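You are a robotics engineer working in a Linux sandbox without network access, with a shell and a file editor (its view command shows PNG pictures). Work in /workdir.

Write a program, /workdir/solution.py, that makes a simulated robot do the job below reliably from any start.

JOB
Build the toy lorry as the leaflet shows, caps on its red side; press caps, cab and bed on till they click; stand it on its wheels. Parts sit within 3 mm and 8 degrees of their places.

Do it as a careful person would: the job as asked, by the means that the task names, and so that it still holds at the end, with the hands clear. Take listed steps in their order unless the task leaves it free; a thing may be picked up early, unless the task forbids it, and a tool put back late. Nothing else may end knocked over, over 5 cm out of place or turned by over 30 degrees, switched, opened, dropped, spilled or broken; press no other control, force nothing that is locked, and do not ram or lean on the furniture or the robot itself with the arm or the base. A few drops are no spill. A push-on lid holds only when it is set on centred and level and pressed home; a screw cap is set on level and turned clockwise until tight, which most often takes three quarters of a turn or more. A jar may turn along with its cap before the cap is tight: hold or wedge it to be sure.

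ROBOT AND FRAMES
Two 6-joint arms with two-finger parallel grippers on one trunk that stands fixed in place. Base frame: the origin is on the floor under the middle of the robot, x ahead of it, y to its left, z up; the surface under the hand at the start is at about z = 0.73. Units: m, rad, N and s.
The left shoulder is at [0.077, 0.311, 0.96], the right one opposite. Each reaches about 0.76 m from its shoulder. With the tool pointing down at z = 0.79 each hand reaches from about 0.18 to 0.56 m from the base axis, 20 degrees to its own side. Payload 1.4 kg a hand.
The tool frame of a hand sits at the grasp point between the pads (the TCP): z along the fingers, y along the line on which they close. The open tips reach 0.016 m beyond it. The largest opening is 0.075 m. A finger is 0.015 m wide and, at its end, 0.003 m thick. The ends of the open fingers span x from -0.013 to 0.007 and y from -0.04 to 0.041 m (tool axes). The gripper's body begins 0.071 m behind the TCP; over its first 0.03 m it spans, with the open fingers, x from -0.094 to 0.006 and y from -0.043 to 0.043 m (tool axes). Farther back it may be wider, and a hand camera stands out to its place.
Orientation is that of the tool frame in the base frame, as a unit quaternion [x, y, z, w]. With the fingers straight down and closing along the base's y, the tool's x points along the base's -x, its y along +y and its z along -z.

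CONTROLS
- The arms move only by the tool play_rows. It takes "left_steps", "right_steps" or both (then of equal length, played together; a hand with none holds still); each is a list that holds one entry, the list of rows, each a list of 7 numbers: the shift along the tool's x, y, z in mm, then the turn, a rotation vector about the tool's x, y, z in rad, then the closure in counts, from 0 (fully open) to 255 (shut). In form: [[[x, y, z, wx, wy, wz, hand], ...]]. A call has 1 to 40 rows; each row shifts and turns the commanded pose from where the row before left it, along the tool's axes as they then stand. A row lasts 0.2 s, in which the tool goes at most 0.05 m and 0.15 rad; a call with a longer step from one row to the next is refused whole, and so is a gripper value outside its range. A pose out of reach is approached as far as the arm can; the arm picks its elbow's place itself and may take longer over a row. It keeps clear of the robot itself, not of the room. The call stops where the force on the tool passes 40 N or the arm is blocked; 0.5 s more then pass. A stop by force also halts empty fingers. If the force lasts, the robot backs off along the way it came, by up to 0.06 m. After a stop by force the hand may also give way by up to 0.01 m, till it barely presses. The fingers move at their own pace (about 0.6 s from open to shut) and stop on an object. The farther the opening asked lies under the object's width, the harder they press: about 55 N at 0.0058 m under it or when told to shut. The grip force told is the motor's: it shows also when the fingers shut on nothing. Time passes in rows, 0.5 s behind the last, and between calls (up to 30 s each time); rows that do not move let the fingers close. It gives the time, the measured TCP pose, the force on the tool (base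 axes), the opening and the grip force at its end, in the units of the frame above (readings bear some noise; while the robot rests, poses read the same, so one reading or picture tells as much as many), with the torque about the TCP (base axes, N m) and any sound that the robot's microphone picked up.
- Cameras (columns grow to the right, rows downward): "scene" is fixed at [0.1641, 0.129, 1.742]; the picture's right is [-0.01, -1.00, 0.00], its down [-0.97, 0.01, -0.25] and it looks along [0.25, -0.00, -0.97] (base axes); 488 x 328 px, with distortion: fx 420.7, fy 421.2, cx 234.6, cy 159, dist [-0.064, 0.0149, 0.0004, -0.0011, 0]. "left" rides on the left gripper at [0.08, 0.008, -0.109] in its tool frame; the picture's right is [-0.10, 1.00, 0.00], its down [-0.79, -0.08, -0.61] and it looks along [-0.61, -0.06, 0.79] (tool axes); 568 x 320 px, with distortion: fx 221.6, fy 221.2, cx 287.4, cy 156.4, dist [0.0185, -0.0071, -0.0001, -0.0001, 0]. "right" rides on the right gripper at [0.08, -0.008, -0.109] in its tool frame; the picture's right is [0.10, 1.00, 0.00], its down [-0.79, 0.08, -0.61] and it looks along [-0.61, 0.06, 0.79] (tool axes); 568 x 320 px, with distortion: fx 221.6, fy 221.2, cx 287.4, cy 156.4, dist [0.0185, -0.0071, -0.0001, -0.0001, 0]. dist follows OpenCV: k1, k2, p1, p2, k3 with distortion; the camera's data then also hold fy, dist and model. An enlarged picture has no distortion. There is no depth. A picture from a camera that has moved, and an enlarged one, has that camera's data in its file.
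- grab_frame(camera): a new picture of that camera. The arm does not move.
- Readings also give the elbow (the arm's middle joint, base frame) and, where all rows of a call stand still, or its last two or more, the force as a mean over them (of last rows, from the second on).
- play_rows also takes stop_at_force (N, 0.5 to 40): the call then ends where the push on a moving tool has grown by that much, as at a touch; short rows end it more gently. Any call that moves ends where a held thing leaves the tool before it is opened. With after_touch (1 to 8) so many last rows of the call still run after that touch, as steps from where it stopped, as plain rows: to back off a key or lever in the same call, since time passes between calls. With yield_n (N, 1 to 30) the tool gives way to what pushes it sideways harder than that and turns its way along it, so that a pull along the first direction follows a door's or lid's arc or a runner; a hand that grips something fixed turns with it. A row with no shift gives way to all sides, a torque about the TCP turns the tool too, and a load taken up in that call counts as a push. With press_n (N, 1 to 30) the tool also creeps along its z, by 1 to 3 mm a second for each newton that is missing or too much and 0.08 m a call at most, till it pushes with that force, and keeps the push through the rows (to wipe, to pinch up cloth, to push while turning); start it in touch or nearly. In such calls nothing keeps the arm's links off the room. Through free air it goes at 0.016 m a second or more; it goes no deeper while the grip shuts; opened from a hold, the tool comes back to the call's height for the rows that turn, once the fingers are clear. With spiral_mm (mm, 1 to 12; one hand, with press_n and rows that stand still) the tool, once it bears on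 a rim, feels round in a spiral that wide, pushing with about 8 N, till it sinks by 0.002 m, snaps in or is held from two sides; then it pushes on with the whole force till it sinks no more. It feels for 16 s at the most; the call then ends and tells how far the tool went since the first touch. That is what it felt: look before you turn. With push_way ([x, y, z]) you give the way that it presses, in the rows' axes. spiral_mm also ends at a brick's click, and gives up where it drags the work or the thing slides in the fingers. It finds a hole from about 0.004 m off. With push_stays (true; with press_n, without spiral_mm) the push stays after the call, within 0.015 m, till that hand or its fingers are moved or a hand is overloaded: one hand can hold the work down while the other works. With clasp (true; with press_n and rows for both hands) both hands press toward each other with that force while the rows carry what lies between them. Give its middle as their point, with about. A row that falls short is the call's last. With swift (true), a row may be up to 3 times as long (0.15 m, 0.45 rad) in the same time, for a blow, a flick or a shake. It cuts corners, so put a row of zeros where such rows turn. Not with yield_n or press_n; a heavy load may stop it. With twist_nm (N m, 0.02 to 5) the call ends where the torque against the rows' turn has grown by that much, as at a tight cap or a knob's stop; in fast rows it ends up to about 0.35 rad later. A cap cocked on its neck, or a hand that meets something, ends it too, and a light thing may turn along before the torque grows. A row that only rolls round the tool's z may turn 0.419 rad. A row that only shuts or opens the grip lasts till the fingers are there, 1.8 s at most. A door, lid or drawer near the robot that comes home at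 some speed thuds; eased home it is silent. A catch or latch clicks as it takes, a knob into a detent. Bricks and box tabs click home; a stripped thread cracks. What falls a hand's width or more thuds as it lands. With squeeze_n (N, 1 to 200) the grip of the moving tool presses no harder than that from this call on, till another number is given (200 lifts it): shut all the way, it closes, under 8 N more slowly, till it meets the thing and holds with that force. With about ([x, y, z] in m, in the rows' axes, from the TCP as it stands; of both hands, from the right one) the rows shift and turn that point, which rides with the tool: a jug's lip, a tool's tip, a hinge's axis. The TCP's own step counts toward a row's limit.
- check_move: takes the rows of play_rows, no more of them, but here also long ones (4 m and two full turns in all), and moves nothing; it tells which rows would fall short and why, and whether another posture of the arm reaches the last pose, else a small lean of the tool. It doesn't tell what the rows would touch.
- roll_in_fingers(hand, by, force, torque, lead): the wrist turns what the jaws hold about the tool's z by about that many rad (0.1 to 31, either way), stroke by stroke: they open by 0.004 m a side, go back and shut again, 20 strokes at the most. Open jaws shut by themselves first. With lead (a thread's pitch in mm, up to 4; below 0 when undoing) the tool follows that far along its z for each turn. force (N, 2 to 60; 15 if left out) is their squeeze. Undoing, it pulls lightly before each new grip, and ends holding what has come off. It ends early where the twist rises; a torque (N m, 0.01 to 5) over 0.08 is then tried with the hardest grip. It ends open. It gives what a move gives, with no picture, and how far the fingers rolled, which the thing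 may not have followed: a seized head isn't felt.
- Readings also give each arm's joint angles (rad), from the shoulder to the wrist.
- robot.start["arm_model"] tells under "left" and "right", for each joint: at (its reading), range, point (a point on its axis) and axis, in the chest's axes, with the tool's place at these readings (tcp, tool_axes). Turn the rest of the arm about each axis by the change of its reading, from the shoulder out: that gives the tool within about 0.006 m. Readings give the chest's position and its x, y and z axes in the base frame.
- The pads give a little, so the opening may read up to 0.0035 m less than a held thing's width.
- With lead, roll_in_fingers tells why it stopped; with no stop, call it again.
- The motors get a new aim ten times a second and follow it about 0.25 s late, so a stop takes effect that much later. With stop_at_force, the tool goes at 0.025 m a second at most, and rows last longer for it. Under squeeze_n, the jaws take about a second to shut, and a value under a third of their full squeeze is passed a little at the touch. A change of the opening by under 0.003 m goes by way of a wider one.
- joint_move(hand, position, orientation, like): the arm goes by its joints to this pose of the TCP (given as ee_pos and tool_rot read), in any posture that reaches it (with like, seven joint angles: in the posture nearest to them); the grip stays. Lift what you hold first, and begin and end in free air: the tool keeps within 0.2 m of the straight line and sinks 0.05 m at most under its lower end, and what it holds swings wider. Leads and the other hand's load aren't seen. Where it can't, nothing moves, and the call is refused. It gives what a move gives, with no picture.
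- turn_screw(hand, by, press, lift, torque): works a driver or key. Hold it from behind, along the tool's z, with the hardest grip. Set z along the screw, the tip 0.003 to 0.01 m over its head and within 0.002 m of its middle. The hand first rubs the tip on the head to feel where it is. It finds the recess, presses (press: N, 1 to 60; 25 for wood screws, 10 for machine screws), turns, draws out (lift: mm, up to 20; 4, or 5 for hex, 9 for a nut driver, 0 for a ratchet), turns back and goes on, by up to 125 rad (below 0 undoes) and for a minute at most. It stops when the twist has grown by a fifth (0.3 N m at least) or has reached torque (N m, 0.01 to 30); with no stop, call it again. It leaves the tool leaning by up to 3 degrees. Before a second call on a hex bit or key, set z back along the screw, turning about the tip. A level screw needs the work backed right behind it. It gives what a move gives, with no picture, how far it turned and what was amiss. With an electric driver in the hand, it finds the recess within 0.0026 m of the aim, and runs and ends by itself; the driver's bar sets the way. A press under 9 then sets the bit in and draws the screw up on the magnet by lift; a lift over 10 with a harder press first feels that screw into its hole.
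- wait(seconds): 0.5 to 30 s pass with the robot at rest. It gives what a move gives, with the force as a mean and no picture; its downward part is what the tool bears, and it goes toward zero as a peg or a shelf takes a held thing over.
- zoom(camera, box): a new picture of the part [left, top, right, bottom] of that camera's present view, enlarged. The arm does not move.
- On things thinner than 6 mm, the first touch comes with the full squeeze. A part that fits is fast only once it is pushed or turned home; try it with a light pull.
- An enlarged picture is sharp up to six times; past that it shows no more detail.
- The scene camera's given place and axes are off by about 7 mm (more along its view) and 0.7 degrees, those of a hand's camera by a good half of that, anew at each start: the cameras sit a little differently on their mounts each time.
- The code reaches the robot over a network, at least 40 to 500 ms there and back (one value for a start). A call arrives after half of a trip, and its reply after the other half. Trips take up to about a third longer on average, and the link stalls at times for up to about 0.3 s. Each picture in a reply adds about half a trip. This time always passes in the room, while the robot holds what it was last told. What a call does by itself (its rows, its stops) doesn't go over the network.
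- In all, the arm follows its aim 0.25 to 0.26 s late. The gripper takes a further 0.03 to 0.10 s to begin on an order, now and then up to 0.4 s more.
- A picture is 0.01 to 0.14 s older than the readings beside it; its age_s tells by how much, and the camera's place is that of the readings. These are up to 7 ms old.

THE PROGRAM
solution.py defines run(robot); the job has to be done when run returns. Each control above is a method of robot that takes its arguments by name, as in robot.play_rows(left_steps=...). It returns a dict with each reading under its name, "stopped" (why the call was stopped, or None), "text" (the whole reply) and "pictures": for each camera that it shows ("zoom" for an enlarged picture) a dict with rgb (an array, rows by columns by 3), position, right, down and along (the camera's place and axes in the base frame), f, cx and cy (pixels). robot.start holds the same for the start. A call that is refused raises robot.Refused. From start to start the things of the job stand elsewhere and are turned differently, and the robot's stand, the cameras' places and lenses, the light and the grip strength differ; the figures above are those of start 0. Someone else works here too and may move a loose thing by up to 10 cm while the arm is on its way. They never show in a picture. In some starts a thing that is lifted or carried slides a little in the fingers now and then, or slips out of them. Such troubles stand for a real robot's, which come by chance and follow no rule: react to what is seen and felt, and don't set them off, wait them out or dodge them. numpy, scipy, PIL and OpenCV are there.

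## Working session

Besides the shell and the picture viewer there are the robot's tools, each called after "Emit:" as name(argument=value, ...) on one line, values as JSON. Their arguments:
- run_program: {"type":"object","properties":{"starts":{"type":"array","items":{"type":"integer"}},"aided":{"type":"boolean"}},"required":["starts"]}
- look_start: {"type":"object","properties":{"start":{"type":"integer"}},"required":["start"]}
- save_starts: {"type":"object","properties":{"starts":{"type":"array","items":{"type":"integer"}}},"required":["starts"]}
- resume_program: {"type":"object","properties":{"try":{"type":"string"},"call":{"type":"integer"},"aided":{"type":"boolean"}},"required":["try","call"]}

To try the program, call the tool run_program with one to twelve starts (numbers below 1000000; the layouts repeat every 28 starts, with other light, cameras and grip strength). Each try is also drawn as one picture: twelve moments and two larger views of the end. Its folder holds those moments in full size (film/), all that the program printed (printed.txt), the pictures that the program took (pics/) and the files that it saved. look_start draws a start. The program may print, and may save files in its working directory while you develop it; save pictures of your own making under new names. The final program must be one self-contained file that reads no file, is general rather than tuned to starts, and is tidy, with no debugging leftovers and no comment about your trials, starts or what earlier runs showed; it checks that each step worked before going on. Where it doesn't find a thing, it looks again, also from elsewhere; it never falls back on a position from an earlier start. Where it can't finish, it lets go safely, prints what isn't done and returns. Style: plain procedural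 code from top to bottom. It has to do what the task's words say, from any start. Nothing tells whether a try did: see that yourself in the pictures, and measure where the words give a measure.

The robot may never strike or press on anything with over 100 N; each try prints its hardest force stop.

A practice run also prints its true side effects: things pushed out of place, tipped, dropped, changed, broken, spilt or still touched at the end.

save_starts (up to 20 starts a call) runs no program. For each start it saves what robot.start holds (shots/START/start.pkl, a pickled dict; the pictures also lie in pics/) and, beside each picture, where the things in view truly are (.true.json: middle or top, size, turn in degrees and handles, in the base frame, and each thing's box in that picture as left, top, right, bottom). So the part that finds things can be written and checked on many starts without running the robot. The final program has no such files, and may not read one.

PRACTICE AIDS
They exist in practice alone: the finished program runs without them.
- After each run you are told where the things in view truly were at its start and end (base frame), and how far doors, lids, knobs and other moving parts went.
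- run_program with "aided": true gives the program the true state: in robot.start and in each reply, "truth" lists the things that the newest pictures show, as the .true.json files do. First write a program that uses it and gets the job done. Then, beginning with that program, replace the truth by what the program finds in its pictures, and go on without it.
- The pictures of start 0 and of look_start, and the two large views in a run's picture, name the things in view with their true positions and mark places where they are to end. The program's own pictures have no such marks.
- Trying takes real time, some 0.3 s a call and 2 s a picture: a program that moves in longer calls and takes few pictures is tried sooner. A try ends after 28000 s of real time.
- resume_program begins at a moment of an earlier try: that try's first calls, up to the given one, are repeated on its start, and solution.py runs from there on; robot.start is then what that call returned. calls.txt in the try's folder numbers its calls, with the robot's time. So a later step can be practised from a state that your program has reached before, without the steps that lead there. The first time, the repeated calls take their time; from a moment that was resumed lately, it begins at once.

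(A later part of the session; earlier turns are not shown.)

```bash
cd /workdir && ls && wc -l src/*.py && cat build.py && ls -d runs/* 2>/dev/null | tail -5
```

```text
__pycache__
an1.py
an2.py
an3.py
bt.sh
build.py
core.py
kin0.py
lib.py
meas.py
mont.py
p_a.py
p_b.py
p_c.py
p_stiff.py
p_survey.py
pics
runs
shots
solution.py
src
src_bak1
src_bak2
src_bak3
src_bak4
src_bak5
src_bak6
src_bak7
src_bak8
src_bak9
start0
t_cal.py
t_col.py
t_dense.py
t_det.py
t_dim.py
t_err.py
t_fing.py
t_fing2.py
t_fric.py
t_lag.py
t_lag2.py
t_list.py
t_lorry.py
t_m.py
t_model.py
t_off.py
t_plan.py
t_rect.py
t_replay.py
t_stand.py
t_stat.py
t_stiff.py
t_true.py
t_why.py
v
   153 src/10_geometry.py
   124 src/20_shapes.py
   222 src/30_filter.py
   199 src/40_vision.py
   128 src/50_motion.py
   124 src/55_room.py
   354 src/60_looking.py
   133 src/65_survey.py
   361 src/70_planning.py
   265 src/80_handling.py
   231 src/90_run.py
   154 src/dev.py
    32 src/tumble.py
  2480 total
import glob,sys
src=''.join(open(f).read() for f in sorted(glob.glob('/workdir/src/[0-9]*.py')))
open('/workdir/core.py','w').write(src)
if len(sys.argv)>1 and sys.argv[1]=='final': open('/workdir/solution.py','w').write(src)
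elif len(sys.argv)>1: open('/workdir/solution.py','w').write(src+'\n\n'+open('/workdir/src/dev.py').read()+'\n'+''.join(a+'\n' for a in sys.argv[2:]))
runs/044_start152
runs/044_start154
runs/044_start155
runs/044_start156
runs/044_start157
```

```bash
cd /workdir && cat src/10_geometry.py src/20_shapes.py src/30_filter.py
```

```text
"""Builds the toy lorry on the two axles that stand in the jig, then stands it on its wheels.

The hand cameras find the parts by colour and measure them by fitting their outlines. A Kalman
filter joins these measurements and learns on the way how far each arm truly is from its readings.
"""
import functools
import itertools

import cv2
import numpy as np
from scipy.spatial import ConvexHull
from scipy.spatial.transform import Rotation

MM = 0.001
DEG = np.pi / 180
UP = np.array([0.0, 0.0, 1.0])
HANDS = ("left", "right")


class Record:
    """Named values."""

    def __init__(self, **values):
        self.__dict__.update(values)


class Setback(Exception):
    """An attempt at a step has failed."""


# ---------------------------------------------------------------- poses


def turn_x(a):
    c, s = np.cos(a), np.sin(a)
    return np.array([[1, 0, 0], [0, c, -s], [0, s, c]])


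def turn_y(a):
    c, s = np.cos(a), np.sin(a)
    return np.array([[c, 0, s], [0, 1, 0], [-s, 0, c]])


def turn_z(a):
    c, s = np.cos(a), np.sin(a)
    return np.array([[c, -s, 0], [s, c, 0], [0, 0, 1]])


def rotation(vector):
    return cv2.Rodrigues(np.array(vector, float))[0]


def rotation_vector(R):
    return Rotation.from_matrix(R).as_rotvec()


def pose(position=(0, 0, 0), R=np.eye(3)):
    T = np.eye(4)
    T[:3, :3], T[:3, 3] = R, position
    return T


def inverse(T):
    return pose(-T[:3, :3].T @ T[:3, 3], T[:3, :3].T)


def apply(T, points):
    return np.asarray(points) @ T[:3, :3].T + T[:3, 3]


def shifted(T, shift):
    return pose(T[:3, 3] + shift, T[:3, :3])


def nudged(T, step):
    """T after a shift and a turn about its own origin, both along the axes T is given in."""
    return pose(T[:3, 3] + step[:3], rotation(step[3:]) @ T[:3, :3])


def difference(A, B):
    """The step that nudges B to A."""
    return np.r_[A[:3, 3] - B[:3, 3], rotation_vector(A[:3, :3] @ B[:3, :3].T)]


def yaw_of(T):
    return np.arctan2(T[1, 0], T[0, 0])


def leaning(position, heading, lean):
    """A tool pose with the fingers down, leaning so that they point toward the heading."""
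    return pose(position, turn_z(heading) @ turn_y(np.pi - lean))


def norm(v):
    return np.linalg.norm(v, axis=-1)


# ---------------------------------------------------------------- the arms

BASE = {"left": np.array([0.06, 0.3, 0.96]), "right": np.array([0.06, -0.3, 0.96])}
OUTWARD = {"left": 1.0, "right": -1.0}
SHOULDER, UPPER_ARM, WRIST = 0.02, 0.264, 0.074
FOREARM, FOREARM_BEND = np.hypot(0.06, 0.245), np.arctan2(0.06, 0.245)
WRIST_TO_TCP = np.array([0.044, 0.0, 0.1663])
JOINT_LOW = np.array([-2.58, -1.535, 0.40, -1.535, -1.535, -2.059])
JOINT_HIGH = np.array([2.58, 2.059, 3.054, 1.535, 1.535, 2.059])
STRAIGHTEST = JOINT_LOW[2] + 0.035


def arm_chain(hand, q):
    """Shoulder, elbow, forearm's end, wrist frame and tool pose for six joint angles."""
    swing, tilt = turn_z(q[0]), q[1] + q[2] + q[3]
    out = swing[:, 0]
    shoulder = BASE[hand] + SHOULDER * out
    elbow = shoulder + UPPER_ARM * (np.sin(q[1]) * out + np.cos(q[1]) * UP)
    slope = q[1] + q[2] - FOREARM_BEND
    end = elbow + FOREARM * (np.sin(slope) * out + np.cos(slope) * UP)
    wrist = pose(end + WRIST * (np.sin(tilt) * out + np.cos(tilt) * UP), swing @ turn_y(tilt))
    R = wrist[:3, :3] @ turn_x(q[4]) @ turn_z(q[5])
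    return shoulder, elbow, end, wrist, pose(wrist[:3, 3] + R @ WRIST_TO_TCP, R)


def tool_pose(hand, q):
    return arm_chain(hand, q)[4]


def joint_angles(hand, T, straightest=FOREARM_BEND):
    """Joint angles for a tool pose, elbow up. A pose out of reach is approached with the elbow at its straightest."""
    wrist = T[:3, 3] - T[:3, :3] @ WRIST_TO_TCP - BASE[hand]
    swing = np.arctan2(wrist[1], wrist[0])
    R = turn_z(-swing) @ T[:3, :3]
    tilt = np.arctan2(R[0, 2], R[2, 2]) % (2 * np.pi)
    out = np.hypot(wrist[0], wrist[1]) - SHOULDER - WRIST * np.sin(tilt)
    up = wrist[2] - WRIST * np.cos(tilt)
    cosine = (out**2 + up**2 - UPPER_ARM**2 - FOREARM**2) / (2 * UPPER_ARM * FOREARM)
    bend = max(np.arccos(min(max(cosine, -1), 1)), straightest - FOREARM_BEND)
    lift = np.arctan2(out, up) - np.arctan2(FOREARM * np.sin(bend), UPPER_ARM + FOREARM * np.cos(bend))
    elbow = bend + FOREARM_BEND
    return np.array([swing, lift, elbow, tilt - lift - elbow,
                     -np.arctan2(R[1, 2], np.hypot(R[1, 0], R[1, 1])), np.arctan2(R[1, 0], R[1, 1])])


def gravity_load(hand, q):
    """Rough torques of the arm's own weight on its joints, under which the joints flex."""
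    shoulder, elbow, end, wrist, tool = arm_chain(hand, q)
    middle = wrist[:3, 3]
    masses = np.array([1.3, 1.0, 0.45, 1.0])
    centres = np.array([(shoulder + elbow) / 2, (elbow + end) / 2, (end + middle) / 2, middle + 0.05 * tool[:3, 2]])
    load = np.zeros(6)
    for joint, (origin, axis) in enumerate(zip((shoulder, elbow, end, middle), wrist[:3, [1, 1, 1, 0]].T)):
        lever = masses[joint:] @ (centres[joint:] - origin)
        load[joint + 1] = 9.81 * (lever[0] * axis[1] - lever[1] * axis[0])
    return load


# ---------------------------------------------------------------- shapes
# Everything is made of convex shapes. A shape's tone says how it stands out from what is behind it.


def shape(points, tone=None, rounding=0.0, facing=None, hollow=False):
    """A convex shape given in mm; one with a facing is a flat mark seen from that side only."""
    points = np.array(points, float) * MM
    planes = None
    if facing is None:
        planes = np.unique(ConvexHull(points).equations.round(7), axis=0) - [0, 0, 0, rounding * MM]
    half = np.ptp(points, axis=0) / 2 + rounding * MM
    return Record(points=points, tone=tone, rounding=rounding * MM, facing=facing, planes=planes,
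                  middle=(points.max(0) + points.min(0)) / 2, half=half, is_solid=facing is None and not hollow,
                  is_round=len(points) > 8 and abs(half[0] - half[1]) < MM)


def block(xs, ys, zs, tone=None, rounding=0.0, **sort):
    spans = [(low + rounding, high - rounding) for low, high in (xs, ys, zs)]
    return shape(list(itertools.product(*spans)), tone, rounding, **sort)


def ring(radius, z, x=0.0, corners=40):
    angles = np.arange(corners) * 2 * np.pi / corners
    radius = radius * (1 + np.pi**2 / (3 * corners**2))
    return np.c_[x + radius * np.cos(angles), radius * np.sin(angles), np.full(corners, z)]


def drum(radius, low, high, tone=None, x=0.0, corners=40):
    return shape(np.r_[ring(radius, low, x, corners), ring(radius, high, x, corners)], tone)


def turned(profile, tone, rounding=0.0):
    """A shape as from a lathe, given by pairs of radius and height."""
    return shape(np.vstack([ring(radius, z, corners=24) for radius, z in profile]), tone, rounding)


def disc(radius, z, tone, x=0.0):
    return shape(ring(radius, z, x), tone, facing=UP)


def moved(s, T):
    return shape(apply(T, s.points) / MM, s.tone, s.rounding / MM)


TABLE_Z = 0.73
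JIG_TOP, AXLE_LENGTH, AXLE_X = 18 * MM, 112 * MM, 55 * MM
CHASSIS_WIDTH, CHASSIS_DECK, AXLE_HEIGHT = 44 * MM, 18 * MM, 9 * MM
PEGS = (-63, -3, 35, 63)
PEG_LENGTH = 7 * MM
STACK = (("wheel", 0), ("spacer", 14), ("chassis", 28), ("spacer", 72), ("wheel", 86), ("cap", 101.5))
HANG = {"wheel": 1.5 * MM, "spacer": 0.5 * MM, "cap": 0.5 * MM}
ON_AXLES = [(kind, pose((x, (50 - height) * MM, AXLE_HEIGHT + HANG[kind]), turn_x(np.pi / 2)))
            for x in (-AXLE_X, AXLE_X) for kind, height in STACK if kind != "chassis"]
ON_DECK = {"cab": pose((53 * MM, 0, CHASSIS_DECK)), "bed": pose((-33 * MM, 0, CHASSIS_DECK))}
LEAFLET_SLOPE = 62 * DEG

SHAPES = {
    "table": [],
    "fingertips": [],
    "wheel": [drum(26, 0, 14, "dark"), disc(12.7, 14, "yellow")],
    "spacer": [turned([(5.15, 0.08), (5.5, 0.43), (5.5, 13.57), (5.15, 13.92)], "dark", 0.2)],
    "cap": [turned([(6, 0), (6, 12), (5.77, 13.15), (5.12, 14.12), (4.15, 14.77), (3, 15)], "red", 0.11)],
    "chassis": [block((-85, 85), (-22, 22), (0, 18), "wood"),
                block((-42, 42), (-22, -22), (3, 15), "red", facing=(0, -1, 0))]
               + [drum(3, 18, 25, x=x, corners=8) for x in PEGS],
    "cab": [block((-30, 30), (-23, 23), (0, 9), "blue"), block((-30, 8), (-23, 23), (9, 50), "blue", 2),
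            block((8, 30), (-23, 23), (9, 27), "blue", 2)],
    "bed": [block((-50, 50), (-27, 27), (0, 28), "yellow", hollow=True)]
           + [block((-50, 50), ys, (0, 28)) for ys in ((-27, -23), (23, 27))]
           + [block(xs, (-27, 27), (0, 28)) for xs in ((-50, -46), (46, 50))],
    "jig": [block((-85, 85), (-25, 25), (0, 18), "wood"), block((-106, 106), (-11, 11), (0, 6))],
    "stack": [block((-85, 85), (-26, 26), (18, 118))],
    "stand": [block((-90, 165), (-450, 450), (810, 865)), block((-90, 174), (-70, 70), (805, 813)),
              drum(25, 865, 1700, x=-55, corners=8)]
             + [shape(np.r_[ring(58, 865, 60, 8), ring(58, 1010, 60, 8)] + (0, y, 0)) for y in (-300, 300)],
    "axle": [turned([(2, 0), (2, 109), (0.8, 112)], "steel"), disc(6, 0, "light")],
    "leaflet": [block((-210, 210), (0, 300), (-150, 0)), block((-210, 210), (0, 300), (0, 0), "light", facing=UP)],
}
SHAPES["lorry"] = SHAPES["chassis"][:1] + [moved(SHAPES[kind][0], T) for kind, T in ON_AXLES]
SHAPES["lorry with cab"] = SHAPES["lorry"] + [moved(s, ON_DECK["cab"]) for s in SHAPES["cab"]]
LORRIES = ("lorry", "lorry with cab")
ROUND = ("wheel", "spacer", "cap", "axle")
HAS_FRONT = ("cab", "chassis", *LORRIES)
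HEIGHT = {"wheel": 14 * MM, "spacer": 14 * MM, "cap": 15 * MM, "chassis": 18 * MM, "cab": 50 * MM, "bed": 28 * MM}
WIDTH = {"wheel": 52 * MM, "spacer": 11 * MM, "cap": 12 * MM, "chassis": 44 * MM, "cab": 46 * MM, "bed": 54 * MM,
         "jig": 50 * MM, "lorry": 100 * MM, "lorry with cab": 100 * MM}
WEIGHT = {"wheel": 0.35, "spacer": 0, "cap": 0, "chassis": 0.85, "cab": 0.7, "bed": 0.5}
PARTS = {"wheel": 4, "cab": 1, "bed": 1, "chassis": 1, "cap": 2, "spacer": 4}

# The turns about x and y, in degrees, with which a part may come to rest after a fall.
TUMBLES = {"spacer": [(0, 90)], "cap": [(0, 90)], "cab": [(90, 0), (-90, 0), (0, 90), (0, -90), (180, 0)],
           "chassis": [(161, 0), (199, 0), (90, 0), (-90, 0), (0, 90), (0, -90)], "bed": [(90, 0), (0, 90), (180, 0)],
           "lorry": [(-90, 0), (180, 0), (0, 90), (0, -90)]}


def resting(kind, about_x=0, about_y=0):
    """The pose on the table, with its middle over the origin, of a part that is turned so."""
    R = turn_x(about_x * DEG) @ turn_y(about_y * DEG)
    points = np.vstack([s.points for s in SHAPES[kind]]) @ R.T
    return pose(np.r_[-(points.max(0) + points.min(0))[:2] / 2, -points[:, 2].min()], R)


def all_rests(kind):
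    return [resting(kind)] + [resting(kind, *turn) for turn in TUMBLES.get(kind, [])]


# A finger in slices along the tool's z: (z, x of its back, thickness), in mm. Its front is at x = 7.
FINGER = [(16, -4.9, 2.8), (7, -9, 4), (-8, -24, 7), (-16, -32, 9), (-34, -54, 16), (-49, -89, 22), (-56, -110, 24),
          (-71, -110, 24)]
FULL_OPENING = 75 * MM
PINCH = np.array([1.5, 0, 10]) * MM


def finger_slab(slices, side, opening, tone=None):
    half = opening / MM / 2
    return shape([(x, side * y, z) for z, back, thick in slices for x in (7, back) for y in (half, half + thick)], tone)


def gripper_shapes(opening):
    """The fingers and the body behind them, as far as they hide things from the hand's camera."""
    return [block((-94, 8), (-45, 45), (-95, -62))] + [
        finger_slab(slices, side, opening) for side in (-1, 1) for slices in (FINGER[:3], FINGER[2:5], FINGER[4:])]


# ---------------------------------------------------------------- what is known: a Kalman filter
# Each arm has 27 unknowns: joint offsets, joint flex, a passing joint error, the camera's seat and a shift of its base.
# Each thing has 6: its pose on its parent, which is another thing or a hand.

PER_ARM = 27
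OFFSET, FLEX, PASSING, SEAT, SHIFT = (slice(first, first + 6) for first in range(0, PER_ARM, 6))
USUAL_FLEX = np.array([0, 1.3, 0, 9.5, 2, 0]) * 1e-3
PASSING_SPREAD = np.array([3.0, 3.0, 3.0, 3.5, 3.5, 3.5]) * 1e-3
PASSING_TRAVEL = np.array([0.01, 0.3, 0.3, 0.3, 0.05, 0.05])
ARM_SPREAD = np.r_[np.array([0.9, 1.2, 1.4, 3, 2, 2.6]) * DEG, np.array([0, 1.2, 2.5, 6, 6, 0]) * 1e-3,
                   PASSING_SPREAD, np.array([3, 3, 7]) * MM, [0.35 * DEG] * 3, [40 * MM] * 3]


def spread(shift, turn):
    """Six standard deviations from shifts in mm and turns in degrees."""
    return np.r_[np.broadcast_to(shift, 3) * MM, np.broadcast_to(turn, 3) * DEG]


def lying_spread(kind, T):
    """How little is known of a thing that rests somewhere near T on the table."""
    return spread((50, 50, 0.1), (0.1, 0.1, 0 if kind in ROUND and abs(T[2, 2]) > 0.9 else 15))


def cross_matrix(v):
    return np.array([[0, -v[2], v[1]], [v[2], 0, -v[0]], [-v[1], v[0], 0]])


def to_twist(origin, axes):
    """Maps a step about origin, along axes, to a twist of the base frame."""
    return np.block([[axes, cross_matrix(origin) @ axes], [np.zeros((3, 3)), axes]])


def start_filter(w):
    """The errors of an arm may be large, but they leave the tool at its reading in front of the shoulder."""
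    w.P = np.diag(np.r_[ARM_SPREAD, ARM_SPREAD]**2)
    for hand, arm in w.arms.items():
        arm.x[FLEX] = USUAL_FLEX
        point, weight = np.array([0.46, 0.305 * OUTWARD[hand], 0.92]), np.eye(3) / (2 * MM)**2
        q = joint_angles(hand, leaning(point, 0, 0))
        J = np.linalg.solve(to_twist(point, np.eye(3)), tool_twists(w, arm, q))[:3]
        learn(w, J, weight, weight @ (point - tool_at(arm, q + joint_error(arm, q))[:3, 3]))


def rows_of(w, thing):
    first = 2 * PER_ARM + 6 * w.things.index(thing)
    return np.arange(first, first + 6)


def add_thing(w, kind, parent, T, deviations):
    thing = Record(kind=kind, parent=parent, T=T, shapes=SHAPES[kind], seen=0, missed=0, direction=0, support=1)
    w.things.append(thing)
    w.P = np.pad(w.P, (0, 6))
    w.P[-6:, -6:] = np.diag(deviations**2)
    return thing


def drop_thing(w, thing):
    for child in children(w, thing):
        drop_thing(w, child)
    rows = rows_of(w, thing)
    w.P = np.delete(np.delete(w.P, rows, 0), rows, 1)
    w.things.remove(thing)


def forget(w, thing):
    w.last_seen[thing.kind] = spot_under(thing)
    if thing in w.things:
        drop_thing(w, thing)


def children(w, parent):
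    return [thing for thing in w.things if thing.parent is parent]


def family(w, thing):
    return [thing] + [member for child in children(w, thing) for member in family(w, child)]


def base_of(w, thing):
    """What carries the thing and is itself on the table or in a hand, or else the thing itself."""
    return thing if thing is w.table or thing.parent.kind in ("table", "arm") else base_of(w, thing.parent)


def loose(w, kind):
    return [thing for thing in children(w, w.table) if thing.kind == kind]


def joint_error(arm, q):
    return arm.x[OFFSET] + arm.x[FLEX] * gravity_load(arm.hand, q) + arm.x[PASSING]


def true_joints(arm):
    return arm.q + joint_error(arm, arm.q)


def tool_at(arm, true):
    """Where the tool truly is at these true joint angles."""
    return shifted(tool_pose(arm.hand, true), arm.x[SHIFT])


def give(arm, true):
    """How far the joints have to bend to make up for the shift of the base."""
    return joint_angles(arm.hand, tool_at(arm, true)) - true


def where(item):
    """The best estimate of a thing's or a tool's true pose."""
    if item is None:
        return np.eye(4)
    if item.kind == "arm":
        return tool_at(item, true_joints(item))
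    return where(item.parent) @ item.T


def spot_under(thing):
    return np.r_[where(thing)[:2, 3], TABLE_Z]


def corners_of(thing, T):
    return apply(T, np.vstack([s.points for s in thing.shapes]))


def reading_for(arm, true):
    """The joint readings at which the joints truly have these angles."""
    return true - joint_error(arm, true - arm.x[OFFSET])


def joints_at(arm, T, straightest=FOREARM_BEND):
    return joint_angles(arm.hand, shifted(T, -arm.x[SHIFT]), straightest)


def joints_toward(arm, T):
    """The true joint angles that bring the tool to T, or as near to it as the elbow allows."""
    T = tool_pose(arm.hand, joint_angles(arm.hand, T, STRAIGHTEST))
    return joints_at(arm, T, STRAIGHTEST + max(arm.x[OFFSET][2], 0))


def camera_pose(arm):
    return where(arm) @ arm.mount @ nudged(np.eye(4), arm.x[SEAT])


def tool_twists(w, arm, q):
    true = q + joint_error(arm, q)
    T = tool_at(arm, true)
    steps = [difference(tool_at(arm, true + 1e-5 * e), T) / 1e-5 for e in np.eye(6)]
    joints = to_twist(T[:3, 3], np.eye(3)) @ np.transpose(steps)
    J = np.zeros((6, len(w.P)))
    J[:, arm.rows[:18]] = np.hstack([joints, joints * gravity_load(arm.hand, q), joints])
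    J[:3, arm.rows[SHIFT]] = np.eye(3)
    return J


def twists(w, item):
    """How a thing's or a tool's pose depends on the unknowns."""
    if item is None:
        return np.zeros((6, len(w.P)))
    if item.kind == "arm":
        return tool_twists(w, item, item.q)
    J = twists(w, item.parent)
    J[:, rows_of(w, item)] = to_twist(where(item)[:3, 3], where(item.parent)[:3, :3])
    return J


def camera_twists(w, arm):
    J, C = twists(w, arm), camera_pose(arm)
    J[:, arm.rows[SEAT]] = to_twist(C[:3, 3], C[:3, :3])
    return J


def note_joints(w, arm, q):
    """Takes new joint readings; the passing error fades with the way gone."""
    way = abs(q - arm.q) + 0.01 * norm(q - arm.q)
    kept = np.exp(-np.maximum(way / PASSING_TRAVEL, norm(q - arm.q) / 0.6))
    rows = arm.rows[PASSING]
    arm.q = q
    arm.x[PASSING] *= kept
    w.P[rows] *= kept[:, None]
    w.P[:, rows] *= kept
    w.P[rows, rows] += (1 - kept**2) * PASSING_SPREAD**2


def loosen(w, thing, deviations, axes=np.eye(3)):
    """The thing may have moved on its parent by about so much, along the parent's axes or the given ones."""
    rows, steps = rows_of(w, thing), np.kron(np.eye(2), axes) * deviations
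    w.P[np.ix_(rows, rows)] += steps @ steps.T


def play_of(w, thing):
    """How far the thing may be from its estimated place on its parent."""
    return 4 * np.sqrt(np.diag(w.P)[rows_of(w, thing)[:3]].max())


def seat(w, thing, parent, T, deviations):
    """The thing is known to sit on parent at T."""
    rows = rows_of(w, thing)
    w.P[rows], w.P[:, rows] = 0, 0
    thing.parent, thing.T = parent, T
    loosen(w, thing, deviations)


def hand_over(w, thing, parent):
    """The thing stays where it is and from now on moves with parent."""
    T, frame, rows = where(thing), where(parent), rows_of(w, thing)
    A = np.eye(len(w.P))
    A[rows] = np.linalg.solve(to_twist(T[:3, 3], frame[:3, :3]), twists(w, thing) - twists(w, parent))
    w.P = A @ w.P @ A.T
    thing.parent, thing.T = parent, inverse(frame) @ T


def learn(w, J, weight, pull):
    """Takes in a measurement of J times the unknowns, given as an information matrix and vector."""
    PJ = w.P @ J.T
    gain = PJ @ np.linalg.inv(np.eye(len(J)) + weight @ J @ PJ)
    step = gain @ pull
    w.P -= gain @ weight @ PJ.T
    w.P = (w.P + w.P.T) / 2
    for arm in w.arms.values():
        arm.x += step[arm.rows]
    for thing, own in zip(w.things, step[2 * PER_ARM:].reshape(-1, 6)):
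        thing.T = nudged(thing.T, own)
```

```bash
cd /workdir && cat src/40_vision.py src/50_motion.py src/55_room.py
```

```text
# ---------------------------------------------------------------- measuring in pictures

CUES = {"dark": ("dark", "grey"), "steel": ("dark", "light")}


def tone_of(tone, rgb):
    """A number that is higher on a shape of that tone than around it."""
    r, g, b = rgb[..., 0], rgb[..., 1], rgb[..., 2]
    if tone in ("dark", "light"):
        return (-0.5 if tone == "dark" else 0.5) * np.log((r + g + b) / 3 + 12)
    if tone == "grey":
        return -abs(tone_of("wood", rgb))
    more, less = {"yellow": (g, b), "wood": (r, b), "red": (r, g), "blue": (b, r)}[tone]
    return (more - less) / (more + less + 20)


def pixels(view, points):
    return points[..., :2] / points[..., 2:] * view.f + view.centre


def rays(view, uv):
    uv = np.asarray(uv, float)
    return np.concatenate([(uv - view.centre) / view.f, np.ones(uv.shape[:-1] + (1,))], -1)


def on_level(view, uv, z):
    """Where the sight lines through these pixels meet the level z, in the base frame."""
    C = camera_pose(view.arm)
    along = rays(view, uv) @ C[:3, :3].T
    return C[:3, 3] + along * (z - C[2, 3]) / np.minimum(along[..., 2:], -1e-3)


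def in_view(view, uv, margin):
    return np.all((uv > margin) & (uv < np.array(view.rgb.shape[1::-1]) - 1 - margin), axis=-1)


def colours(view, uv):
    grid = uv.reshape(len(uv), -1, 2).astype(np.float32)
    return cv2.remap(view.rgb, grid, None, cv2.INTER_LINEAR, borderMode=cv2.BORDER_REPLICATE).reshape(*uv.shape[:-1], 3)


def solids_in_view(w, view, but):
    """The planes, in the camera's frame, of all that may hide the thing `but`."""
    to_camera = inverse(camera_pose(view.arm))
    bodies = [(where(t), t.shapes, 0.3 * MM) for t in w.things if t is not but]
    if but.kind != "fingertips":
        bodies.append((where(view.arm), gripper_shapes(view.opening), 0.6 * MM))
    return [s.planes @ inverse(to_camera @ T) - [0, 0, 0, margin]
            for T, shapes, margin in bodies for s in shapes if s.planes is not None]


def crossed(points, planes, reach=0.993):
    """Which sight lines pass through the convex solid before reach times the way to the points."""
    slope = points @ planes[:, :3].T
    meet = -planes[:, 3] / np.where(abs(slope) < 1e-12, 1e-12, slope)
    enter = np.where(slope < 0, meet, 0).max(1, initial=0)
    return enter < np.where(slope >= 0, meet, reach).min(1, initial=reach)


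def shape_outline(view, s, M):
    """Points on the outline of one shape at the pose M in the camera's frame, and outward normals in the picture."""
    corners = apply(M, s.points)
    if corners[:, 2].min() < 0.01:
        return None
    if s.facing is not None and M[:3, :3] @ s.facing @ corners.mean(0) > -0.15 * norm(corners.mean(0)):
        return None
    uv = pixels(view, corners)
    order = cv2.convexHull(uv.astype(np.float32), returnPoints=False).ravel()
    ahead = np.roll(order, -1)
    side = uv[ahead] - uv[order]
    ends = np.cumsum(norm(side))
    if s.facing is not None and ends[-1] < 30:
        return None
    count = int(np.clip(ends[-1] / 4, 12, 240))
    along = (np.arange(count) + 0.5) * ends[-1] / count
    k = np.searchsorted(ends, along)
    share = (1 - (ends[k] - along) / norm(side[k]))[:, None]
    near, far = corners[order[k]], corners[ahead[k]]
    share = share * near[:, 2:] / (share * near[:, 2:] + (1 - share) * far[:, 2:])
    points = near + share * (far - near)
    normals = side[k][:, ::-1] * [1, -1] / norm(side[k])[:, None]
    outward = np.c_[normals, -np.sum(normals * points[:, :2], 1) / points[:, 2]]
    return points + s.rounding * outward / norm(outward)[:, None], normals


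def outline(view, thing, M, solids):
    """The visible outline: points, normals and which shape each belongs to; and the share that is visible."""
    found, total = [], 0
    own = [(s, s.planes @ inverse(M)) for s in thing.shapes if s.planes is not None]
    for number, s in enumerate(thing.shapes):
        drawn = s.tone and shape_outline(view, s, M)
        if not drawn:
            continue
        points, normals = drawn
        beside = [rays(view, pixels(view, points) + k * normals) * points[:, 2:] for k in (-2, 2)]
        keep = np.ones(len(points), bool)
        for other, planes in own:
            if other is not s and s.facing is None:
                keep &= ~crossed(beside[1], planes, 9)
        total += keep.sum()
        keep &= in_view(view, pixels(view, points), 4)
        for planes in solids:
            keep &= ~crossed(beside[1], planes) & ~crossed(beside[0], planes, 0.97)
        found.append((points[keep], normals[keep], np.full(keep.sum(), number)))
    if not found:
        return np.zeros((0, 3)), np.zeros((0, 2)), np.zeros(0, int), 0.0
    points, normals, numbers = (np.concatenate(part) for part in zip(*found))
    return points, normals, numbers, len(points) / max(total, 1)


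def edge_profiles(view, thing, points, normals, numbers, reach):
    """Across each outline point, from -reach to reach pixels: how like its edge it looks, and the colour slope."""
    across = np.arange(-reach - 2, reach + 3)[:, None, None] * normals[:, None, None]
    along = np.array([-1.5, 0, 1.5])[:, None] * (normals[:, ::-1] * [1, -1])[:, None, None]
    rgb = colours(view, pixels(view, points)[:, None, None] + across + along).mean(2)
    score = np.zeros((len(points), 2 * reach + 1))
    for number in np.unique(numbers):
        tone, own = thing.shapes[number].tone, numbers == number
        level = np.array([tone_of(cue, rgb[own]) for cue in CUES.get(tone, [tone])])
        score[own] = (level[..., :-4] + 2 * level[..., 1:-3] - 2 * level[..., 3:-1] - level[..., 4:]).max(0) / 3
    slope = norm(rgb[:, 3:-1] - rgb[:, 1:-3])
    return np.maximum(score, 0) / (abs(score) + 0.08), slope


def best_shift(score, normals, reach):
    """The shift in the picture that lays the most outline points on edges."""
    steps = np.arange(-reach, reach + 1)
    shifts = np.stack(np.meshgrid(steps, steps), -1).reshape(-1, 2)
    shifts = shifts[norm(shifts) <= reach]
    places = np.rint(shifts @ normals.T).astype(int) + reach
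    total = score[np.arange(len(normals)), places].mean(1) * (1 - 0.15 * (norm(shifts) / reach)**2)
    return shifts[total.argmax()]


def nearest_edges(score, slope, expected, width):
    """For each outline point the offset of its edge, to a fraction of a pixel, and the edge's strength."""
    reach = score.shape[1] // 2
    offsets, rows = np.arange(-reach, reach + 1), np.arange(len(score))
    peak = (score * np.exp(-0.5 * ((offsets - expected[:, None]) / width)**2)).argmax(1)
    strength = score[rows, peak]
    peak = np.where(abs(offsets - offsets[peak, None]) <= 1, slope * (score + 0.1), -1)[:, 1:-1].argmax(1) + 1
    before, top, after = (slope[rows, peak + k] for k in (-1, 0, 1))
    fraction = 0.5 * (before - after) / np.minimum(before + after - 2 * top, -1e-6)
    return offsets[peak] + np.clip(fraction, -1, 1), strength


def edge_equations(view, thing, M, points, normals, numbers):
    """How each edge offset changes with a step of M, and with a bias in the size of its shape."""
    along = np.c_[normals, -np.sum(normals * points[:, :2], 1) / points[:, 2]] * view.f / points[:, 2:]
    return np.hstack([along, np.cross(points - M[:3, 3], along), np.eye(len(thing.shapes))[numbers]])


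def fit(w, view, thing, start=None, reach=None):
    """Fits a thing's outline to the picture, from its estimated pose or from start. None if it is hidden."""
    C = camera_pose(view.arm)
    expected = inverse(C) @ where(thing)
    M = expected if start is None else inverse(C) @ start
    J = np.linalg.solve(to_twist(where(thing)[:3, 3], C[:3, :3]), twists(w, thing) - camera_twists(w, view.arm))
    noise = spread(0.1 + 0.25 * norm(M[:3, 3]) / MM / view.f, 0.12)**2
    doubt = J @ w.P @ J.T + np.diag(noise)
    if reach is None:
        reach = 3 + 3 * view.f * np.sqrt(np.trace(doubt[:3, :3])) / norm(M[:3, 3])
    solids = solids_in_view(w, view, thing)
    prior = np.eye(6 + len(thing.shapes)) / (0.5**2 + (0.1 * MM * view.f / norm(M[:3, 3]))**2)
    prior[:6, :6] = np.linalg.inv(doubt)
    for width in (None, 4, 2.5, 1.5, 1.5):
        points, normals, numbers, share = outline(view, thing, M, solids)
        if len(points) < 8:
            return None
        span = int(2 * width + 1 if width else np.clip(reach, 4, 45))
        score, slope = edge_profiles(view, thing, points, normals, numbers, span)
        guess = np.zeros(len(points)) if width else normals @ best_shift(score, normals, span)
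        width = width or np.clip(span / 4, 2, 6)
        offsets, strength = nearest_edges(score, slope, guess, width)
        A = edge_equations(view, thing, M, points, normals, numbers)
        gone = np.r_[difference(M, expected), np.zeros(len(thing.shapes))]
        for _ in range(4):
            trust = strength**2 / (1 + ((offsets - guess) / (0.5 * width))**2)**2 / 0.45**2
            step = np.linalg.solve(A.T * trust @ A + prior, A.T @ (trust * offsets) - prior @ gone)
            guess = A @ step
        linear_about, M = M, nudged(M, step[:6])
    H, pull = A.T * trust @ A, A.T @ (trust * offsets)
    blend = H[:6, 6:] @ np.linalg.inv(H[6:, 6:] + prior[6:, 6:])
    weight = H[:6, :6] - blend @ H[6:, :6]
    pull = pull[:6] - blend @ pull[6:] + weight @ difference(linear_about, expected)
    soften = np.linalg.inv(np.eye(6) + weight * noise)
    agree = (abs(offsets - guess) < 1.2) & (strength > 0.3)
    moved = difference(M, expected)
    return Record(J=J, weight=soften @ weight, pull=soften @ pull, pose=C @ M, share=share, count=len(agree),
                  agreeing=agree.sum(), support=agree.mean(), merit=2 * agree.sum() - len(agree),
                  surprise=np.sqrt(moved @ prior[:6, :6] @ moved),
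                  contrast=np.percentile(strength[numbers == numbers[0]], 25))


def accept(w, thing, found):
    learn(w, found.J, found.weight, found.pull)
    thing.seen, thing.missed, thing.support = thing.seen + 1, 0, found.support


# ---------------------------------------------------------------- moving an arm
# The joints are soft: each trails its aim by its friction and its load, so aims are set relative to the readings.

STIFFNESS = np.array([80, 80, 80, 10, 10, 10])
IDLE_LAG, LAG_PER_LOAD = np.array([3.3, 3.6, 5, 4, 4.5, 4.6]) * 1e-3, np.array([0, 1.2, 1, 5.5, 4, 0]) * 1e-3
GIVE_PER_ROW = 0.013
SLOWING_DOWN = np.r_[0:16:4, 16:1000:10] * MM


def reading_pose(reply, hand):
    return pose(reply[hand + "_ee_pos"], Rotation.from_quat(reply[hand + "_tool_rot"]).as_matrix())


def listen(w, reply):
    w.heard += "".join(line for line in reply["text"].splitlines() if line.startswith("heard"))


def lose(w, thing, reason):
    """Gives up the attempt, for a thing has to be looked for again."""
    forget(w, thing)
    raise Setback(f"the {thing.kind} {reason}")


def take_readings(w, reply):
    for hand, arm in w.arms.items():
        note_joints(w, arm, joint_angles(hand, reading_pose(reply, hand)))
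        arm.opening, arm.force = reply[hand + "_width"], np.array(reply[hand + "_contact_force"])
        arm.joints = list(reply[hand + "_joint angles"])
    listen(w, reply)


def play(w, arm, aims):
    """Plays one row for each of these joint aims. A stop, or the loss of what the hand holds, is a setback."""
    aims = np.clip(aims, JOINT_LOW, JOINT_HIGH)
    for first in range(0, len(aims), 40):
        poses = [tool_pose(arm.hand, q) for q in [arm.aim, *aims[first:first + 40]]]
        steps = [inverse(a) @ b for a, b in zip(poses, poses[1:])]
        rows = [[*(step[:3, 3] / MM).tolist(), *rotation_vector(step[:3, :3]).tolist(), arm.closure] for step in steps]
        reply = w.robot.play_rows(**{arm.hand + "_steps": [rows]})
        take_readings(w, reply)
        arm.aim = aims[first:first + 40][-1]
        arm.adrift |= "out of reach" in reply["text"]
        if reply["stopped"]:
            arm.aim, arm.way, arm.load, arm.adrift = arm.q, np.zeros(6), 0, True
        for thing in children(w, arm):
            if arm.opening < 0.8 * arm.width - 2 * MM or "left the tool" in (reply["stopped"] or ""):
                w.rests[thing.kind] = all_rests(thing.kind)
                lose(w, thing, "has slipped out of the fingers")
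        if reply["stopped"]:
            raise Setback(reply["stopped"])


def reset_aim(w, arm):
    """After a stop the aim is known only roughly. In free air, this sets it anew."""
    T, q = tool_pose(arm.hand, arm.q), arm.q
    take_readings(w, w.robot.joint_move(hand=arm.hand, position=T[:3, 3].tolist(), like=arm.joints,
                                        orientation=Rotation.from_matrix(T[:3, :3]).as_quat().tolist()))
    arm.aim, arm.way, arm.load, arm.adrift = q, np.zeros(6), 0, False


def between(hand, a, b, stride):
    """Joint angles from after a up to b, so spaced that the tool goes at most stride from one to the next."""
    poses = [tool_pose(hand, q) for q in np.linspace(a, b, 7)]
    fastest = np.max([[norm(d[:3]), norm(d[3:])] for d in map(difference, poses[1:], poses)], 0)
    return list(np.linspace(a, b, 2 + int(6 * max(fastest / (stride, 0.13))))[1:])


def friction_lag(arm, q):
    return IDLE_LAG + LAG_PER_LOAD * abs(gravity_load(arm.hand, q))


def sag(arm, q, load):
    """How far the joints give under this weight at the pinch point."""
    heights = [apply(tool_pose(arm.hand, q + step), PINCH)[2] for step in np.eye(7, 6) * 1e-5]
    return load * (heights[6] - heights[:6]) / 1e-5 / STIFFNESS


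def weight_held(w, arm):
    return sum(WEIGHT[member.kind] for thing in children(w, arm) for member in family(w, thing))


def paced(arm, aims):
    """The aims after the first, with more rows where the joints' give changes fast, for it follows only slowly."""
    changes = abs(np.diff([give(arm, aim + arm.x[OFFSET]) for aim in aims], axis=0)).max(1)
    return [row for a, b, change in zip(aims, aims[1:], changes)
            for row in np.linspace(a, b, 2 + int(change / GIVE_PER_ROW))[1:]]


def follow(w, arm, places):
    """Leads the joint readings through these places."""
    aims, last = [arm.aim], arm.q
    lead = (arm.aim - arm.q + sag(arm, arm.q, arm.load)) / friction_lag(arm, arm.q)
    arm.load = weight_held(w, arm)
    for place in places:
        moves = abs(place - last) > 1e-3
        way = np.where(moves, np.sign(place - last), arm.way)
        kept = np.exp(-abs(place - last) / 0.3)
        lead = np.where(way == arm.way, kept * lead + (1 - kept) * way, 1.1 * way + 0.25 * lead)
        aim = place + lead * friction_lag(arm, place) - sag(arm, place, arm.load)
        aims += between(arm.hand, aims[-1], aim, 40 * MM)
        arm.way, last = way, np.where(moves, place, last)
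    play(w, arm, paced(arm, aims))


def glide(w, arm, *goals):
    """Moves the tool along straight lines through these true poses, slowly as it comes to each."""
    poses = []
    for start, goal in zip((where(arm),) + goals, goals):
        step = difference(goal, start)
        length = max(norm(step[:3]), 0.1 * norm(step[3:]), MM)
        poses += [nudged(start, step * (1 - left / length)) for left in SLOWING_DOWN[SLOWING_DOWN < length][::-1]]
    follow(w, arm, [reading_for(arm, joints_toward(arm, T)) for T in poses])


def push_down(w, arm, force):
    """Sets the joint aims so far beyond where the joints are that the hand pushes down with this force."""
    arm.way, arm.load = np.zeros(6), weight_held(w, arm)
    aim = arm.q + sag(arm, arm.q, force - arm.load)
    play(w, arm, between(arm.hand, arm.aim, aim, 10 * MM) + [aim])


def set_opening(w, arm, opening):
    closure = int(np.clip(round(255 * (1 - opening / FULL_OPENING)), 0, 255))
    if closure != arm.closure:
        arm.closure = closure
        play(w, arm, [arm.aim] * 2)


# ---------------------------------------------------------------- keeping clear of things
# The arm and its load are spheres (x, y, z, radius); all else is boxes with rounded upright edges.

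PARKED = np.array([0.6, 0.0, 1.6, 1.3, 0.0, 0.0])
LINK_RADII = np.array([48, 37, 37, 37, 42, 49, 50]) * MM
ROOM_TO_TRAVEL, ROOM_TO_WORK, ROOM_TO_TOUCH = 22 * MM, 12 * MM, 2.5 * MM


@functools.lru_cache(None)
def hand_spheres(opening_mm):
    depths, backs, thicknesses = np.array(FINGER[::-1]).T
    spheres = []
    for z in (14.6, 10, 5, 0, -6, -12, -19, -27, -36, -46, -58):
        back, r = np.interp(z, depths, backs), np.interp(z, depths, thicknesses) / 2
        spheres += [(x, side * (opening_mm / 2 + r), z, r) for side in (-1, 1)
                    for x in np.linspace(7 - r, back + r, 3 if z > 0 else 6)]
    spheres += [(x, y, -84, 15) for x in np.linspace(-82, -6, 6) for y in np.linspace(-32, 32, 5)]
    spheres += [(-44, 0, z, 38) for z in (-115, -140)] + [(89, y, -121, 15) for y in (-8, 8)]
    spheres += [(x, 0, -140 + 0.2 * x, 16) for x in (0, 20, 40, 60)]
    return np.array(spheres) * MM


def load_spheres(w, thing, T):
    """Points on a thing, and on all that sits on it, were it at the pose T."""
    spheres = []
    for member in family(w, thing):
        for s in member.shapes:
            grid = itertools.product(*[np.linspace(-h, h, 2 + int(h / (10 * MM))) for h in s.half])
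            points = s.points[::1 + len(s.points) // 24] if s.is_round else s.middle + np.array(list(grid))
            spheres += list(apply(T @ inverse(where(thing)) @ where(member), points))
    return np.pad(spheres, ((0, 0), (0, 1)))


def tool_spheres(w, arm):
    loads = [load_spheres(w, thing, thing.T) for thing in children(w, arm)]
    return np.vstack([hand_spheres(round(arm.opening / MM))] + loads)


def arm_spheres(arm, q, on_tool):
    _, elbow, end, wrist, tool = arm_chain(arm.hand, q)
    centres = np.r_[np.linspace(elbow, end, 6), [wrist[:3, 3]], apply(tool, on_tool[:, :3])] + arm.x[SHIFT]
    return np.c_[centres, np.r_[LINK_RADII, on_tool[:, 3]]]


def obstacles(w, arm, room, near=(), without=()):
    """All that the arm can hit and the room to leave around it; the things in `near` need hardly any."""
    skipped = [member for thing in children(w, arm) + list(without) for member in family(w, thing)]
    touched = [member for thing in near if thing is not w.table for member in family(w, thing)]
    boxes = [(pose((0, 0, TABLE_Z - 1)), (2, 2, 1), 0, ROOM_TO_TOUCH if near else room)]
    for thing in w.things:
        needed = ROOM_TO_TOUCH if thing in touched else room + (15 * MM if thing.kind == "leaflet" else 0)
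        boxes += [(where(thing) @ pose(s.middle), s.half, s.half[0] * s.is_round, needed)
                  for s in thing.shapes if s.is_solid and thing not in skipped]
    for other in w.arms.values():
        if other is not arm and not near:
            bulk = np.array([(-44, 0, -80, 85), (0, 0, -10, 45), (80, 0, -121, 35)]) * MM
            boxes += [(pose(s[:3]), s[[3, 3, 3]], s[3], room) for s in arm_spheres(other, true_joints(other), bulk)]
    poses, halves, corners, rooms = (np.array(column, float) for column in zip(*boxes))
    return Record(poses=poses, halves=halves[:, None], corners=corners[:, None], rooms=rooms)


def freedom(scene, spheres):
    """For each obstacle, the gap to the nearest sphere as a share of the room it should have."""
    out = abs((spheres[:, :3] - scene.poses[:, None, :3, 3]) @ scene.poses[:, :3, :3]) - scene.halves
    x, y, z = out[..., 0] + scene.corners, out[..., 1] + scene.corners, out[..., 2]
    side = np.hypot(np.maximum(x, 0), np.maximum(y, 0)) + np.minimum(np.maximum(x, y), 0) - scene.corners
    gaps = np.hypot(np.maximum(side, 0), np.maximum(z, 0)) + np.minimum(np.maximum(side, z), 0)
    return (gaps - spheres[:, 3]).min(1) / scene.rooms


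def ways_out(arm, q):
    """Lists of joint angles that lead from q up into free air."""
    T = tool_at(arm, q)
    inward = -turn_z(q[0])[:, 0]
    steps = [0.05 * UP, 0.1 * UP, 0.06 * UP + 0.05 * inward, -0.06 * T[:3, 2], 0.12 * UP + 0.1 * inward]
    raised = [np.clip(joints_toward(arm, shifted(T, step)), JOINT_LOW + 0.04, JOINT_HIGH - 0.04) for step in steps]
    tucked = np.r_[q[0], PARKED[1:3], np.clip(q[1:4].sum() - PARKED[1:3].sum(), -1.3, 1.3), q[4:]]
    return [[]] + [[r] for r in raised] + [[r, tucked] for r in raised[:4]]


def travel(w, arm, goal):
    """Takes the arm through free air to these true joint angles, by the shortest route that leaves room."""
    scene, on_tool, start = obstacles(w, arm, ROOM_TO_TRAVEL), tool_spheres(w, arm), true_joints(arm)
    ends = [(tool_at(arm, q)[:3, 3], freedom(scene, arm_spheres(arm, q, on_tool))) for q in (start, goal)]

    @functools.lru_cache(None)
    def lack(a, b):
        worst = 0
        for q in between(arm.hand, np.array(a), np.array(b), 20 * MM):
            tool = tool_at(arm, q)[:3, 3]
            wanted = np.min([free - 0.1 + norm(tool - place) / 0.2 for place, free in ends], 0)
            worst = max(worst, (np.minimum(wanted, 1) - freedom(scene, arm_spheres(arm, q, on_tool))).max())
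            if worst > 0.7:
                return np.inf
        return worst

    routes = [[start] + out + back[::-1] + [goal] for out in ways_out(arm, start) for back in ways_out(arm, goal)]
    _, route = cheapest([(norm(np.diff(route, axis=0)).sum(), route) for route in routes],
                        lambda route: 20 * max(lack(tuple(a), tuple(b)) for a, b in zip(route, route[1:])))
    if route is None:
        raise Setback(f"the {arm.hand} arm finds no free way")
    follow(w, arm, [reading_for(arm, q) for q in np.repeat(route, 2, axis=0)[2:-1]])
    if arm.adrift:
        reset_aim(w, arm)


def cheapest(options, further):
    """The lowest total cost and its item, among (cost, item) pairs whose further cost takes time to work out."""
    best = (np.inf, None)
    for cost, item in sorted(options, key=lambda option: option[0]):
        if cost >= best[0]:
            break
        cost += further(item)
        if cost < best[0]:
            best = (cost, item)
    return best


def park(w, arm):
    goal = PARKED * [OUTWARD[arm.hand], 1, 1, 1, 1, 1]
    if norm(true_joints(arm) - goal) > 0.2:
        travel(w, arm, goal)
```

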